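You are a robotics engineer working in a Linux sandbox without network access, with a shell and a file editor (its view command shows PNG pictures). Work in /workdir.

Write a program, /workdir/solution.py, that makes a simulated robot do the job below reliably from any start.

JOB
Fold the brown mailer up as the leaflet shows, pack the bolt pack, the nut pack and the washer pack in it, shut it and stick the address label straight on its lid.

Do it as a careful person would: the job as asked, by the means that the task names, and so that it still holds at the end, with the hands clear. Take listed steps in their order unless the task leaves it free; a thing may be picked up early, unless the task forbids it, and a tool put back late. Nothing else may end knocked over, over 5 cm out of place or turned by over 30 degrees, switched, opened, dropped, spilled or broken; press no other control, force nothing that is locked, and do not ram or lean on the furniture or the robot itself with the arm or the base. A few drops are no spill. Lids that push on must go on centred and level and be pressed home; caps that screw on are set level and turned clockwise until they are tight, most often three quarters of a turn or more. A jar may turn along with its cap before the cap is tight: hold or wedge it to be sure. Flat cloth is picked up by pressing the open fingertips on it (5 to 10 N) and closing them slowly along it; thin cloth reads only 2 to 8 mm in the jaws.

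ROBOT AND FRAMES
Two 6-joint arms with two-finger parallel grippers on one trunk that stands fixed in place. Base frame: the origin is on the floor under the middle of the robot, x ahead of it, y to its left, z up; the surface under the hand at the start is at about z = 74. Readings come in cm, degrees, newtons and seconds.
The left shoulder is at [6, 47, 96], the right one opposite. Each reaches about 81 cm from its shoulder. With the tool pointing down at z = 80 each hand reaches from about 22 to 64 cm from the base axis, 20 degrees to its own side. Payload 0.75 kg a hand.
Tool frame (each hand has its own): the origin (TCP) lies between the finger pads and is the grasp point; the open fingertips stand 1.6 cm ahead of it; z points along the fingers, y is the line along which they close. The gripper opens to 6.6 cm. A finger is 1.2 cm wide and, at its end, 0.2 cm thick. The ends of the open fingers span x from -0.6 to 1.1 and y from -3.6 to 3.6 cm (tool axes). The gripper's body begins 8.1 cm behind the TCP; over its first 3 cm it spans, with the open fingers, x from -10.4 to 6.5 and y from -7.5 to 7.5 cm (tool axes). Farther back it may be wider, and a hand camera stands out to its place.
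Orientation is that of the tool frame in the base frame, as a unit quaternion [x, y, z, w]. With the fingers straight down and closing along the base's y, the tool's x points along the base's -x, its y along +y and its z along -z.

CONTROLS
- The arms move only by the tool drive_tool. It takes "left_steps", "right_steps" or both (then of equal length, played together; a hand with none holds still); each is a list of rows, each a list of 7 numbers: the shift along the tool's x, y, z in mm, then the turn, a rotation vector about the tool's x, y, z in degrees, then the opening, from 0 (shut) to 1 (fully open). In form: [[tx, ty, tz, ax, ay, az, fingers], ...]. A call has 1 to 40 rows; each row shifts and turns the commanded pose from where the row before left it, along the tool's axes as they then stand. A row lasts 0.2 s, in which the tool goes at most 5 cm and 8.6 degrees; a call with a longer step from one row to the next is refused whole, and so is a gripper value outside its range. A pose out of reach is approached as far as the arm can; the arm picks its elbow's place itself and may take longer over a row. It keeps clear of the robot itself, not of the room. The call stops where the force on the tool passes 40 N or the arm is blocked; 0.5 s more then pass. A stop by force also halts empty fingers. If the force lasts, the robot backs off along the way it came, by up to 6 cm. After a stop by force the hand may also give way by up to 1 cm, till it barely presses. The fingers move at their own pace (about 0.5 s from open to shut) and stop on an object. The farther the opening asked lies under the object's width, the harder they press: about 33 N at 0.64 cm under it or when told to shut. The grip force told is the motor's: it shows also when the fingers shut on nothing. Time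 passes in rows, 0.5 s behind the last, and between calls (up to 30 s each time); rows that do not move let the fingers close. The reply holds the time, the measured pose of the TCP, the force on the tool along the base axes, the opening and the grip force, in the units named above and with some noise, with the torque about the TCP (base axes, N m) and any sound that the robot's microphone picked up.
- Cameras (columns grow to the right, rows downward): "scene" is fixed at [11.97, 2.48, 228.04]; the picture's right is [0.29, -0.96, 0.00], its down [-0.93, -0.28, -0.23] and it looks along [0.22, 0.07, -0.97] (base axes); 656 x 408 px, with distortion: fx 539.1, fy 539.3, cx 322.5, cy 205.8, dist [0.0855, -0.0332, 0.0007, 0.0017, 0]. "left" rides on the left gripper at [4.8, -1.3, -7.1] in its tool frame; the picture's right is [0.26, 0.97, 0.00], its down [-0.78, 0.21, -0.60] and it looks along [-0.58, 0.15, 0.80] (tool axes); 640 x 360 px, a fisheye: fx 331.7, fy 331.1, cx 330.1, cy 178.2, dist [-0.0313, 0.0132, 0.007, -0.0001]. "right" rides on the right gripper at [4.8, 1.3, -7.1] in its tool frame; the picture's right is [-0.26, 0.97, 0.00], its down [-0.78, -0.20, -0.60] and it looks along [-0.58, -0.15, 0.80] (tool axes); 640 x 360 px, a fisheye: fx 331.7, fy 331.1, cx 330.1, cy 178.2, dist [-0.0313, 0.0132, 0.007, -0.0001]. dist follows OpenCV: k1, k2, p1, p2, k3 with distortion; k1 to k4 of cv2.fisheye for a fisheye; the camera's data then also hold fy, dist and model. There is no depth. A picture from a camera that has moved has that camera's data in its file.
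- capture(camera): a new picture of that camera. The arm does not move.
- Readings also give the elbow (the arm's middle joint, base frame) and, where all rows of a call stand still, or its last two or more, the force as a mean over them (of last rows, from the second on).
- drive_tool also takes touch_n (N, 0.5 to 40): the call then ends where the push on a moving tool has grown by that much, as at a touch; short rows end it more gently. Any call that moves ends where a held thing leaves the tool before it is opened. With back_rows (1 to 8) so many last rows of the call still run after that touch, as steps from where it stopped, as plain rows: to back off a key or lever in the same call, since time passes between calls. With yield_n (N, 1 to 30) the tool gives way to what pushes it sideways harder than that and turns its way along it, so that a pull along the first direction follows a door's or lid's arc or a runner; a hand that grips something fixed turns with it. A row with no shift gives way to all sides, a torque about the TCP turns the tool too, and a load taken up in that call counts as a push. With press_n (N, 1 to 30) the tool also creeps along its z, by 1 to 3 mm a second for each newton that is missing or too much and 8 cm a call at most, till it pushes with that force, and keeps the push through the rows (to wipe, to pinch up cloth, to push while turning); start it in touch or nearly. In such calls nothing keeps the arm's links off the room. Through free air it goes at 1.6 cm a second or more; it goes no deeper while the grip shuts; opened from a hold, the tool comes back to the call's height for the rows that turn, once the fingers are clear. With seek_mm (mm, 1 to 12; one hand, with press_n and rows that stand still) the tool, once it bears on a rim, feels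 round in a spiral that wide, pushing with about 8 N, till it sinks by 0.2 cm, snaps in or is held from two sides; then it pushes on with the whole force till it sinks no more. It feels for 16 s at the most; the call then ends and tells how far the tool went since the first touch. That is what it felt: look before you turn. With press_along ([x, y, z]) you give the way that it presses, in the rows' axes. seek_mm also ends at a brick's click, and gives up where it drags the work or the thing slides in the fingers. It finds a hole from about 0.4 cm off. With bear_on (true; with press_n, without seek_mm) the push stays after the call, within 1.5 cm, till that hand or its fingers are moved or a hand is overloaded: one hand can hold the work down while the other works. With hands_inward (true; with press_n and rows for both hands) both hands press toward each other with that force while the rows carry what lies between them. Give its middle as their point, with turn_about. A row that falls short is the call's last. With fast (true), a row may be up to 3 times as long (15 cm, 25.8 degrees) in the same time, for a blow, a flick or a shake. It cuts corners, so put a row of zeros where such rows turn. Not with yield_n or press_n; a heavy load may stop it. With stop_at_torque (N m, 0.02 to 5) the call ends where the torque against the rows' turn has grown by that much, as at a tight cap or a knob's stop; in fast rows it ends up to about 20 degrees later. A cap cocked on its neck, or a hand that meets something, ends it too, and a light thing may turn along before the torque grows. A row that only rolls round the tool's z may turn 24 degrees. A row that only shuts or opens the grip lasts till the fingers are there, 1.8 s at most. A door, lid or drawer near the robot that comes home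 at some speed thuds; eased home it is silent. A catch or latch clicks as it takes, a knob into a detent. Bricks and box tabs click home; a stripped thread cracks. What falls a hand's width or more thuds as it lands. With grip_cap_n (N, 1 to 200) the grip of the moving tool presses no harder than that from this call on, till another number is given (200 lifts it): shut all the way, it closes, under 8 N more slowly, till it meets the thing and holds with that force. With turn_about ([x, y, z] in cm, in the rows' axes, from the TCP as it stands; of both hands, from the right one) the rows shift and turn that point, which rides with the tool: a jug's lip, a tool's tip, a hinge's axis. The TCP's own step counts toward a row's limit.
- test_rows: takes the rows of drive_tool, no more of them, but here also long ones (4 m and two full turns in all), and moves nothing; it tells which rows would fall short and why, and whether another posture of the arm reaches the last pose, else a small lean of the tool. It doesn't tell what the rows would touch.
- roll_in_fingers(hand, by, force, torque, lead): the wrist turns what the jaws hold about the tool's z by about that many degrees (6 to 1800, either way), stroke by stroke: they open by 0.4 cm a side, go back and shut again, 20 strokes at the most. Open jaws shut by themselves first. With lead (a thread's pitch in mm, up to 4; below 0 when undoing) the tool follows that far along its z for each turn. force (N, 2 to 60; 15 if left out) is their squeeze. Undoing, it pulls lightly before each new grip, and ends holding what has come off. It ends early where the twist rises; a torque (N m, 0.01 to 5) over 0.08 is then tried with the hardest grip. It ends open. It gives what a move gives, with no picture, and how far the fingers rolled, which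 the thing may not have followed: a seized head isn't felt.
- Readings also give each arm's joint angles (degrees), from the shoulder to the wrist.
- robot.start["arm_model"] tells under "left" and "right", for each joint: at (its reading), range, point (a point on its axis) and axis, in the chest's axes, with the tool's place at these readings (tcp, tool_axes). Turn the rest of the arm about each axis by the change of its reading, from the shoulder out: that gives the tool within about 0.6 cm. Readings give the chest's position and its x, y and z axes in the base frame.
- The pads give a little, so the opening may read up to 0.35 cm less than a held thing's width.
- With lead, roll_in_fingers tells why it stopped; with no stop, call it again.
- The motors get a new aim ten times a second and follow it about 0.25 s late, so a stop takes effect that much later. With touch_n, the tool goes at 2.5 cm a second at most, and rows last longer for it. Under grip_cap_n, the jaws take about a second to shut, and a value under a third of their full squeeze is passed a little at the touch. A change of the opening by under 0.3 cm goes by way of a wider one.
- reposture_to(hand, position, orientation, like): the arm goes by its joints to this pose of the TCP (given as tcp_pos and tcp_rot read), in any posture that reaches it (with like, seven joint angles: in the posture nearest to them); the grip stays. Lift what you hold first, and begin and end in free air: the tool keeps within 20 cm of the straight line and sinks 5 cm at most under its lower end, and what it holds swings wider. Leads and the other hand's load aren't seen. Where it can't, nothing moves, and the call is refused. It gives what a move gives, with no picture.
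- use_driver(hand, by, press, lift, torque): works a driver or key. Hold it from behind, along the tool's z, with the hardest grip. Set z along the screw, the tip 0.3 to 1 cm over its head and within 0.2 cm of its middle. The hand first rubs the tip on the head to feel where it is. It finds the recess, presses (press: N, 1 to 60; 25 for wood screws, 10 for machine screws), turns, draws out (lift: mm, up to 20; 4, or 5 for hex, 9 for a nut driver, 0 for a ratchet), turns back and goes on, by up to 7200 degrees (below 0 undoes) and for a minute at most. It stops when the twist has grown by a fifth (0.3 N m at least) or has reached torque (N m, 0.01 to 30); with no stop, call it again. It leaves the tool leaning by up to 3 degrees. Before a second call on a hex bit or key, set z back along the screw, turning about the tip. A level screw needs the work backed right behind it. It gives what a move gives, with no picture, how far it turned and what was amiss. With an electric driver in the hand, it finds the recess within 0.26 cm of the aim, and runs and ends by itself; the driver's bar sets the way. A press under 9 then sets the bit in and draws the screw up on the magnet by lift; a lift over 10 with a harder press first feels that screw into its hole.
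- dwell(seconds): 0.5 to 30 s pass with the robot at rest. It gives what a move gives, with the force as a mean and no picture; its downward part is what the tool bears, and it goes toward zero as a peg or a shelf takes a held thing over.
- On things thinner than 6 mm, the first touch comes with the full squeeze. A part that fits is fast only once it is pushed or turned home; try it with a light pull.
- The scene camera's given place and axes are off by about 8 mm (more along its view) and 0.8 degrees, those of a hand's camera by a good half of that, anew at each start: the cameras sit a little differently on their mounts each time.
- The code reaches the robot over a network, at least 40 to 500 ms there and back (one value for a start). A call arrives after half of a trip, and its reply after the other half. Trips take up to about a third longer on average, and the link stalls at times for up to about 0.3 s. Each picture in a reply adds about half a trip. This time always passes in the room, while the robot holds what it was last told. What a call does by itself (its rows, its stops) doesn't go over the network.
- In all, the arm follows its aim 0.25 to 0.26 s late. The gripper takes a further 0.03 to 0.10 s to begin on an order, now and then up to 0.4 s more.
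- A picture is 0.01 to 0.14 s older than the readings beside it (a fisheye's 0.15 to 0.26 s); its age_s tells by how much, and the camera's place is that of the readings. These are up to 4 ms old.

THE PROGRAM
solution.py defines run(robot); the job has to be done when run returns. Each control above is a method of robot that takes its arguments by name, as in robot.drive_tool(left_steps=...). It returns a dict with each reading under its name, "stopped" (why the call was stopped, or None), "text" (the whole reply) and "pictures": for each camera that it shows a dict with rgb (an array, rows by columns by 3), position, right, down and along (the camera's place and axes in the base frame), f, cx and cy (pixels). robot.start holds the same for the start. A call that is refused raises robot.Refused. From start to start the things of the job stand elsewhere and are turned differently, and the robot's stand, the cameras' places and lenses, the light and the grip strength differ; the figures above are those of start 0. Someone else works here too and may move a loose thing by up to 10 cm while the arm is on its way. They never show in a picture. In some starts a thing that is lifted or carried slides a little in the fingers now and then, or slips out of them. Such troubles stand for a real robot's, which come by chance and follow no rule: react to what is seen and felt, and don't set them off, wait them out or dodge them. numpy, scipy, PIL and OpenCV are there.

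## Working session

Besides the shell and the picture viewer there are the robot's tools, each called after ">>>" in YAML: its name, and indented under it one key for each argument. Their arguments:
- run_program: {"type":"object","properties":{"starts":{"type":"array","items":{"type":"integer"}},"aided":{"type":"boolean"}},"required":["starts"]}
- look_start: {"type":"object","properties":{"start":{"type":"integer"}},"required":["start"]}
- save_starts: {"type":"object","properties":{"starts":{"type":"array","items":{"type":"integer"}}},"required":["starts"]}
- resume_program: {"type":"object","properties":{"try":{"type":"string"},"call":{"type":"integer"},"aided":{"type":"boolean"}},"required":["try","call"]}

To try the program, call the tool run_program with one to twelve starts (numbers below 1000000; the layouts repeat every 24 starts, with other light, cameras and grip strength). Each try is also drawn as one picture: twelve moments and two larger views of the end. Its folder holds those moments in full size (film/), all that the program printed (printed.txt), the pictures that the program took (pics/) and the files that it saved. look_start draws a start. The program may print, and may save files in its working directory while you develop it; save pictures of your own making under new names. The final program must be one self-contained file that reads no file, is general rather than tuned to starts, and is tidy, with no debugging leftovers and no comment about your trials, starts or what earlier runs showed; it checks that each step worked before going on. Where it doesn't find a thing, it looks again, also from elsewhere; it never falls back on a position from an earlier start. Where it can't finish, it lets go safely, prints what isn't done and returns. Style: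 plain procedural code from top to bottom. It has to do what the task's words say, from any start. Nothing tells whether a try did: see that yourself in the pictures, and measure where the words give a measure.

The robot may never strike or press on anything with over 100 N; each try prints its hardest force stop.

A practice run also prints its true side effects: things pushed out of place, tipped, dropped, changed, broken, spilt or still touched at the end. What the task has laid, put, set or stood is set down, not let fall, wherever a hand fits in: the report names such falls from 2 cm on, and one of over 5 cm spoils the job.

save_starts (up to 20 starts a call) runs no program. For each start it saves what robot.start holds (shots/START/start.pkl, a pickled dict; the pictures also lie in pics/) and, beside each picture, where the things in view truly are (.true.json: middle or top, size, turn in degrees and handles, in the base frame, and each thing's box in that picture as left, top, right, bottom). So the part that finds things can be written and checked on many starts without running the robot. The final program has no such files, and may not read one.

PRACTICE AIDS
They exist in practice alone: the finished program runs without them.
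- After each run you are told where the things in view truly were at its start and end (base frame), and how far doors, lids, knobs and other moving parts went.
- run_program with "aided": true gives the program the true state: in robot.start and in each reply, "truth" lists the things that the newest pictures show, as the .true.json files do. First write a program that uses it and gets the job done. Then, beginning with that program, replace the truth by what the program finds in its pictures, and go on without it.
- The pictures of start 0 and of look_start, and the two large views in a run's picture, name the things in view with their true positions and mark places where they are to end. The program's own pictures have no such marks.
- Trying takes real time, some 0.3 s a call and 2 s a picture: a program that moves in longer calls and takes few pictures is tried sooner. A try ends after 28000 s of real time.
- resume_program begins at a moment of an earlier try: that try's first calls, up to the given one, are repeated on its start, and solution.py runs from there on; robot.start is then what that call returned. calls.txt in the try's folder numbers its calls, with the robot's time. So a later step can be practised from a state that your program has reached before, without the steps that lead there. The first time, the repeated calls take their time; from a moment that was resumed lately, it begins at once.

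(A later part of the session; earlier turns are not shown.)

```bash
cd /workdir && wc -l src/*.py dev/*.py && cat src/00_head.py src/10_arm.py src/20_cam.py
```

```text
    95 src/00_head.py
   238 src/10_arm.py
    67 src/20_cam.py
   203 src/30_blank.py
   120 src/40_model.py
   195 src/45_track.py
   155 src/50_travel.py
   150 src/55_blank.py
   300 src/60_fold.py
    97 src/65_packs.py
   129 src/70_lid.py
    80 src/75_label.py
   196 src/90_job.py
    23 dev/a1.py
    37 dev/a2.py
    28 dev/a3.py
    15 dev/a4.py
    48 dev/aided.py
    12 dev/c1.py
    15 dev/c2.py
    12 dev/c3.py
    12 dev/c4.py
    15 dev/c5.py
    14 dev/c6.py
    39 dev/cam.py
    56 dev/common.py
    60 dev/devlib.py
    70 dev/dry.py
    26 dev/e1.py
    40 dev/e10.py
    10 dev/e11.py
    11 dev/e12.py
    11 dev/e13.py
     8 dev/e14.py
     7 dev/e15.py
     2 dev/e16.py
     8 dev/e17.py
     3 dev/e18.py
    15 dev/e19.py
    25 dev/e2.py
    13 dev/e20.py
     7 dev/e21.py
     8 dev/e22.py
     8 dev/e23.py
     7 dev/e24.py
     4 dev/e25.py
    16 dev/e26.py
    16 dev/e27.py
     6 dev/e28.py
    21 dev/e29.py
    29 dev/e3.py
     7 dev/e30.py
    10 dev/e31.py
    22 dev/e4.py
    36 dev/e5.py
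    36 dev/e6.py
    31 dev/e7.py
    37 dev/e8.py
    39 dev/e9.py
    45 dev/flat.py
    15 dev/kin.py
     7 dev/lay.py
    69 dev/lib0.py
    21 dev/m1.py
    15 dev/m10.py
    13 dev/m2.py
     7 dev/m3.py
    34 dev/m4.py
    19 dev/m5.py
    15 dev/m6.py
    12 dev/m7.py
    11 dev/m8.py
    11 dev/m9.py
    20 dev/mkdata.py
    15 dev/mont.py
    40 dev/off.py
   148 dev/old_70_lid_058.py
    33 dev/opt.py
    10 dev/q1.py
    23 dev/t1.py
    12 dev/t2.py
    14 dev/t3.py
    10 dev/tmp.py
    11 dev/tmp2.py
  3630 total
"""Fold the brown mailer, pack the three packs, shut it and label it.

Lengths are in cm and angles in degrees. The mailer's frame has its origin on the table under the middle
of the mailer's floor, X to the mailer's right, Y toward its lid and Z up.
"""
import re
from itertools import product

import cv2
import numpy as np
from scipy.ndimage import distance_transform_edt, map_coordinates
from scipy.spatial.transform import Rotation

HANDS = ('left', 'right')
SIGN = {'left': -1, 'right': 1}
OTHER = {'left': 'right', 'right': 'left'}
JOINTS = [0, 1, 3, 4, 5, 6]
EX, EY, EZ = np.eye(3)
FULL_GAP = 6.6
TIP = 1.7                       # fingertips ahead of the TCP
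TIP_X = 0.22                    # middle of a fingertip along the tool's x
FRICTION = np.array([0.14, 0.62, 0.34, 0.06, 0.04, 0.22])     # dead band of each joint
GIVE = np.array([1.0, 0.25, 0.22, 1.5, 0.5, 3.0])             # of each joint per N m of load
SAG = np.array([0.0, 0.17, 0.155, 1.2, 0.4, 0.0])             # of each joint per N m of the arm's weight
TRUNK = (np.array([-10.0, 0, 60]), np.eye(3), np.array([26.5, 60, 23.5]))      # middle, axes and half size

world = {}                      # the robot, its last reply and what is known of the things
arms = {}                       # for each hand: its model, its calibration and its commanded pose


class GiveUp(Exception):
    """The job cannot be finished."""


class Setback(Exception):
    """A move went wrong, and its step is to be tried again."""


class Moved(Exception):
    """A last look showed the thing elsewhere, and the step is to be planned anew."""


# ---------------------------------------------------------------- geometry

def unit(v):
    v = np.asarray(v, float)
    return v / np.linalg.norm(v)


def spin(vector):
    """Rotation matrix of a rotation vector in degrees."""
    return cv2.Rodrigues(np.radians(np.asarray(vector, float)))[0]


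def spin_of(matrix):
    return np.degrees(Rotation.from_matrix(matrix).as_rotvec())


def frame(z, y):
    """Axes with this z and with y as near as may be to the one given."""
    z = unit(z)
    y = unit(y - z * (np.asarray(y, float) @ z))
    return np.column_stack([np.cross(y, z), y, z])


def wrap(angle, period=360.0):
    return (angle + period / 2) % period - period / 2


def sind(angle):
    return np.sin(np.radians(angle))


def cosd(angle):
    return np.cos(np.radians(angle))


def robust_fit(misses, x, spread, scales, centre=None, weight=1.0):
    """Gauss-Newton on misses(x), discounting those beyond each scale in turn; x is held near centre by spread."""
    x = np.array(x, float)
    spread = np.asarray(spread, float)
    centre = x.copy() if centre is None else centre
    steps = np.minimum(0.05 * spread, 0.03)
    for scale in scales:
        now = misses(x)
        J = np.column_stack([(misses(x + step * unit_step) - now) / step for step, unit_step in zip(steps, np.eye(len(x)))])
        change = np.zeros(len(x))
        for _ in range(3):
            weights = weight / scale ** 2 / (1 + ((now + J @ change) / scale) ** 2)
            normal = J.T @ (J * weights[:, None]) + np.diag(spread ** -2.0)
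            change = -np.linalg.solve(normal, J.T @ (weights * now) + (x - centre) / spread ** 2)
        x += change
    return x


# ---------------------------------------------------------------- arms

def chain(hand, q):
    """Joint points, joint axes, TCP and tool axes at the joint angles q."""
    arm = arms[hand]
    turn, shift = np.eye(3), np.zeros(3)
    points, axes = [], []
    for point, axis, angle in zip(arm['points'], arm['axes'], q - arm['at']):
        points.append(turn @ point + shift)
        axes.append(turn @ axis)
        step = spin(axis * angle)
        shift = turn @ (point - step @ point) + shift
        turn = turn @ step
    return np.array(points), np.array(axes), turn @ arm['tcp'] + shift, turn @ arm['tool']


def solve(hand, p, R, q):
    """The joint angles near q that give this pose, or None."""
    q = np.array(q, float)
    for _ in range(60):
        points, axes, now_p, now_R = chain(hand, q)
        error = np.r_[p - now_p, 20 * np.radians(spin_of(R @ now_R.T))]
        if np.linalg.norm(error) < 0.003:
            limits = arms[hand]['limits']
            read = q - arms[hand]['offsets']
            inside = np.all(read > limits[:, 0] + 2) and np.all(read < limits[:, 1] - 2)
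            return q if inside and read[2] > 24 else None
        J = np.vstack([np.cross(axes, now_p - points).T, 20 * axes.T])
        step = np.degrees(np.linalg.solve(J.T @ J + 0.05 * np.eye(6), J.T @ error))
        q += step * min(1.0, 20 / (np.abs(step).max() + 1e-9))
    return None


def sag(hand, q):
    """How far each joint hangs past its command under the arm's own weight."""
    points, axes, p, R = chain(hand, q)
    masses = ((0.4 * points[1] + 0.6 * points[2], 0.8, 2), (0.5 * (points[2] + points[4]), 0.75, 3),
              (0.6 * points[4] + 0.4 * p - 1.2 * R[:, 0], 0.75, 6))
    torque = np.zeros(6)
    for centre, mass, count in masses:
        torque[:count] += np.sum(np.cross(centre - points[:count], -0.098 * mass * EZ) * axes[:count], axis=1)
    return SAG * torque


def read_joints(hand):
    """The joint readings, refined by the finer reading of the TCP."""
    reply = world['reply']
    q = np.array(reply[hand + '_joint angles'], float)[JOINTS]
    points, axes, p, _ = chain(hand, q)
    J = np.radians(np.cross(axes, p - points).T)
    return q + J.T @ np.linalg.solve(J @ J.T + 0.01 * np.eye(3), np.array(reply[hand + '_tcp_pos']) - p)


def joints(hand):
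    return read_joints(hand) + arms[hand]['offsets']


def tool_pose(hand):
    """Where the tool truly is."""
    return chain(hand, joints(hand))[2:]


def finger_gap(hand):
    return world['reply'][hand + '_finger_gap']


def set_up_arms(robot):
    world.clear()
    world.update(robot=robot, reply=robot.start, table=74.0, place=None, packs={}, obstacles={'trunk': TRUNK})
    chest = np.array(robot.start['chest position'], float)
    chest_axes = np.array(robot.start['chest axes'], float)
    for hand in HANDS:
        model = robot.start['arm_model'][hand]
        axes = np.array(model['axis'], float)[JOINTS] @ chest_axes
        arms[hand] = dict(points=np.array(model['point'], float)[JOINTS] @ chest_axes + chest,
                          axes=axes / np.linalg.norm(axes, axis=1, keepdims=True),
                          at=np.array(model['at'], float)[JOINTS], limits=np.array(model['range'], float)[JOINTS],
                          tcp=np.array(model['tcp'], float) @ chest_axes + chest,
                          tool=Rotation.from_matrix((np.array(model['tool_axes']) @ chest_axes).T).as_matrix(),
                          offsets=np.zeros(6), mount=np.zeros(6), bias=np.zeros(6), lead=np.zeros(6), opening=1.0,
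                          push=np.zeros(3), held=None)
        arms[hand]['aim'] = read_joints(hand)
    for hand in HANDS:
        reposture(hand, joints(hand))


def reposture(hand, q, splits=3):
    """Swing the arm straight through its joints' angles to q; a swing that is refused is made in halves."""
    arm, before = arms[hand], dict(arms[hand])
    lead = np.clip(12 * (q - joints(hand)) * FRICTION, -FRICTION, FRICTION)
    arm.update(command=chain(hand, q - arm['offsets'] + lead - sag(hand, q))[2:], aim=q, bias=np.zeros(6), lead=lead, push=np.zeros(3))
    try:
        anchor([hand])
    except world['robot'].Refused as refusal:
        arm.update(before)
        say('refused', hand, before['aim'], q)
        if not splits:
            raise Setback(str(refusal))
        for stop in ((before['aim'] + q) / 2, q):
            reposture(hand, stop, splits - 1)


def anchor(hands):
    """Send the arms to the commanded poses that are on record, so that the record is exact."""
    hands = list(hands)
    for _ in range(8):
        hand = hands.pop(0)
        p, R = arms[hand]['command']
        like = np.insert(arms[hand]['aim'] - arms[hand]['offsets'], 2, 0.0)
        world['reply'] = world['robot'].reposture_to(hand=hand, position=p.tolist(), orientation=Rotation.from_matrix(R).as_quat().tolist(),
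                                                     like=like.tolist())
        if 'left the tool' in (world['reply']['stopped'] or ''):
            hands = [hand, OTHER[hand]]
        elif world['reply']['stopped'] or not hands:
            break
    take_stock()


def take_stock():
    """After a move that was cut short, guess the commanded poses from the readings."""
    reply = world['reply']
    short = [hand for hand in HANDS if reply['stopped'] or hand + ' hand out of reach' in reply['text']]
    for hand in short:
        q = read_joints(hand)
        arms[hand].update(command=chain(hand, q - sag(hand, q))[2:], aim=joints(hand), lead=np.zeros(6), bias=np.zeros(6),
                          push=np.zeros(3))
    if reply['stopped']:
        raise Setback(reply['stopped'])


def give(hand, q, push):
    """How far past q each joint must be sent for the fingertips to push with this force."""
    points, axes, p, R = chain(hand, q)
    return GIVE * (np.cross(axes, p + TIP * R[:, 2] - points) @ push) / 100


def rows_for(hand, route):
    """Rows that take the hand through these (true joint angles, opening, push), allowing for sag and friction,
    and the arm's record after each of them."""
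    arm = arms[hand]
    rows, states = [], []
    for q, opening, push in route:
        change = q - arm['aim']
        arm['lead'] = np.clip(arm['lead'] + 12 * change * FRICTION, -FRICTION, FRICTION)
        goal_p, goal_R = chain(hand, q - arm['offsets'] + arm['lead'] + arm['bias'] + give(hand, q, push) - sag(hand, q))[2:]
        p, R = arm['command']
        shift, turn = R.T @ (goal_p - p), spin_of(R.T @ goal_R)
        shift *= min(1.0, 4.9 / (np.linalg.norm(shift) + 1e-9))
        turn *= min(1.0, 8.4 / (np.linalg.norm(turn) + 1e-9))
        rows.append([*(10 * shift).tolist(), *turn.tolist(), float(np.clip(opening, 0, 1))])
        arm.update(command=(p + R @ shift, R @ spin(turn)), aim=q, opening=opening, push=push)
        states.append(dict(arm))
    return rows, states


def play(routes, **options):
    """Play a route for one hand or for both.

    Card that loses touch with a finger ends a call too; the route then goes on, and the caller checks the grip."""
    length = max(len(route) for route in routes.values())
    routes = {hand: route + route[-1:] * (length - len(route)) for hand, route in routes.items()}
    done = 0
    while done < length:
        played = {hand: rows_for(hand, route[done:done + 40]) for hand, route in routes.items()}
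        world['reply'] = world['robot'].drive_tool(**{hand + '_steps': rows for hand, (rows, _) in played.items()}, **options)
        lost = re.search(r'in row (\d+).*left the tool', world['reply']['text'])
        count = int(lost[1]) if lost else 40
        if lost:
            for hand, (_, states) in played.items():
                arms[hand].update(states[min(count, len(states)) - 1])
            anchor(HANDS)
        else:
            take_stock()
        done += count


def plan(hand, poses, speed=12.0, turn_speed=35.0, start=None):
    """A route along straight lines through the poses (TCP, axes, gap or None, push), at cm/s and degrees/s."""
    q, opening, push = start or standing(hand)
    route = []
    for goal_p, goal_R, gap, goal_push in poses:
        p, R = chain(hand, q)[2:]
        turn = spin_of(R.T @ goal_R)
        first_opening, goal_opening = opening, opening if gap is None else gap / FULL_GAP
        first_push = push
        count = int(np.ceil(max(np.linalg.norm(goal_p - p) / speed, np.linalg.norm(turn) / turn_speed,
                                np.linalg.norm(goal_push - push) / 20, 0.1) / 0.2 - 0.01))
        for k in np.arange(1, count + 1) / count:
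            last, q = q, solve(hand, p + k * (goal_p - p), R @ spin(k * turn), q)
            if q is None or np.abs(q - last).max() > 45:
                raise Setback('the %s hand cannot reach %s' % (hand, np.round(goal_p, 1)))
            opening, push = first_opening + k * (goal_opening - first_opening), first_push + k * (goal_push - first_push)
            route.append((q, opening, push))
    return route


def standing(hand):
    return arms[hand]['aim'], arms[hand]['opening'], arms[hand]['push']


def move(hand, poses, speed=12.0, turn_speed=35.0, **options):
    play({hand: plan(hand, poses, speed, turn_speed)}, **options)


def together(steps, speed):
    """Move both hands in step; each step holds a pose for either hand."""
    routes = {hand: [standing(hand)] for hand in HANDS}
    for step in steps:
        ways = {hand: np.linalg.norm(step[hand][0] - chain(hand, routes[hand][-1][0])[2]) + 1e-3 for hand in HANDS}
        seconds = max(0.4, *(way / speed for way in ways.values()))
        parts = {hand: plan(hand, [step[hand]], ways[hand] / seconds, start=routes[hand][-1]) for hand in HANDS}
        for hand, part in parts.items():
            routes[hand] += part + part[-1:] * (max(map(len, parts.values())) - len(part))
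    play({hand: route[1:] for hand, route in routes.items()})


def wait(seconds):
    world['reply'] = world['robot'].dwell(seconds=seconds)


def lag(hand):
    """How far the TCP lies from where it was sent."""
    return tool_pose(hand)[0] - chain(hand, arms[hand]['aim'])[2]


def settle(hand, tolerance=0.12, tries=3):
    """In free air, trim the command until the hand stands where it was sent."""
    arm = arms[hand]
    for _ in range(tries):
        if np.linalg.norm(lag(hand)) < tolerance:
            return
        error = arm['aim'] - joints(hand)
        lead = np.clip(arm['lead'] + 12 * error * FRICTION, -FRICTION, FRICTION)
        arm['bias'] = np.clip(arm['bias'] + np.where(lead * arm['lead'] > 0, 0.8, 0.4) * error, -2, 2)
        arm['lead'] = lead
        play({hand: [standing(hand)] * 2})


# ---------------------------------------------------------------- cameras

def look(camera):
    """A new picture, with the arm's readings if the camera rides on a hand; the arm first comes to rest."""
    if camera in HANDS:
        wait(0.6)
    picture = dict(world['robot'].capture(camera=camera)['pictures'][camera], camera=camera)
    if camera in HANDS:
        picture['q'] = read_joints(camera)
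    return picture


def camera_pose(picture, offsets=None, mount=None):
    """The camera's true place and axes."""
    p = np.array(picture['position'], float)
    R = Rotation.from_matrix(np.column_stack([picture['right'], picture['down'], picture['along']])).as_matrix()
    camera = picture['camera']
    if mount is None:
        mount = arms[camera]['mount'] if camera in HANDS else world.get('scene mount', np.zeros(6))
    p, R = p + R @ mount[:3], R @ spin(mount[3:])
    if camera in HANDS:
        offsets = arms[camera]['offsets'] if offsets is None else offsets
        read_p, read_R = chain(camera, picture['q'])[2:]
        true_p, true_R = chain(camera, picture['q'] + offsets)[2:]
        turn = true_R @ read_R.T
        p, R = true_p + turn @ (p - read_p), turn @ R
    return p, R


def to_pixels(picture, local):
    """Pixels of points given in the camera's axes."""
    d = picture['dist']
    x, y, z = local[..., 0], local[..., 1], local[..., 2]
    if picture['model'] == 'fisheye':
        r = np.hypot(x, y) + 1e-9
        t = np.minimum(np.arctan2(r, z), 1.5)
        k = t * (1 + t ** 2 * (d[0] + t ** 2 * (d[1] + t ** 2 * (d[2] + t ** 2 * d[3])))) / r
        u, v = x * k, y * k
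    else:
        x, y = x / np.maximum(z, 1.0), y / np.maximum(z, 1.0)
        r2 = np.minimum(x * x + y * y, 1.2)
        k = 1 + r2 * (d[0] + r2 * (d[1] + r2 * d[4]))
        u = x * k + 2 * d[2] * x * y + d[3] * (r2 + 2 * x * x)
        v = y * k + d[2] * (r2 + 2 * y * y) + 2 * d[3] * x * y
    return np.stack([u * picture['f'] + picture['cx'], v * picture['fy'] + picture['cy']], axis=-1)


def project(picture, points):
    p, R = camera_pose(picture)
    return to_pixels(picture, (np.asarray(points, float) - p) @ R)


def to_rays(picture, pixels):
    """Unit rays through pixels, in the camera's axes."""
    K = np.array([[picture['f'], 0, picture['cx']], [0, picture['fy'], picture['cy']], [0, 0, 1]])
    undistort = cv2.fisheye.undistortPoints if picture['model'] == 'fisheye' else cv2.undistortPoints
    flat = undistort(np.array(pixels, float, order='C').reshape(-1, 1, 2), K, np.array(picture['dist'], float)).reshape(-1, 2)
    rays = np.c_[flat, np.ones(len(flat))]
    return rays / np.linalg.norm(rays, axis=1, keepdims=True)


def on_plane(pose, rays, height):
    """Where a camera's rays meet the level plane at this height."""
    along = rays @ pose[1].T
    return pose[0] + along * ((height - pose[0][2]) / np.minimum(along[:, 2], -0.05))[:, None]
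```

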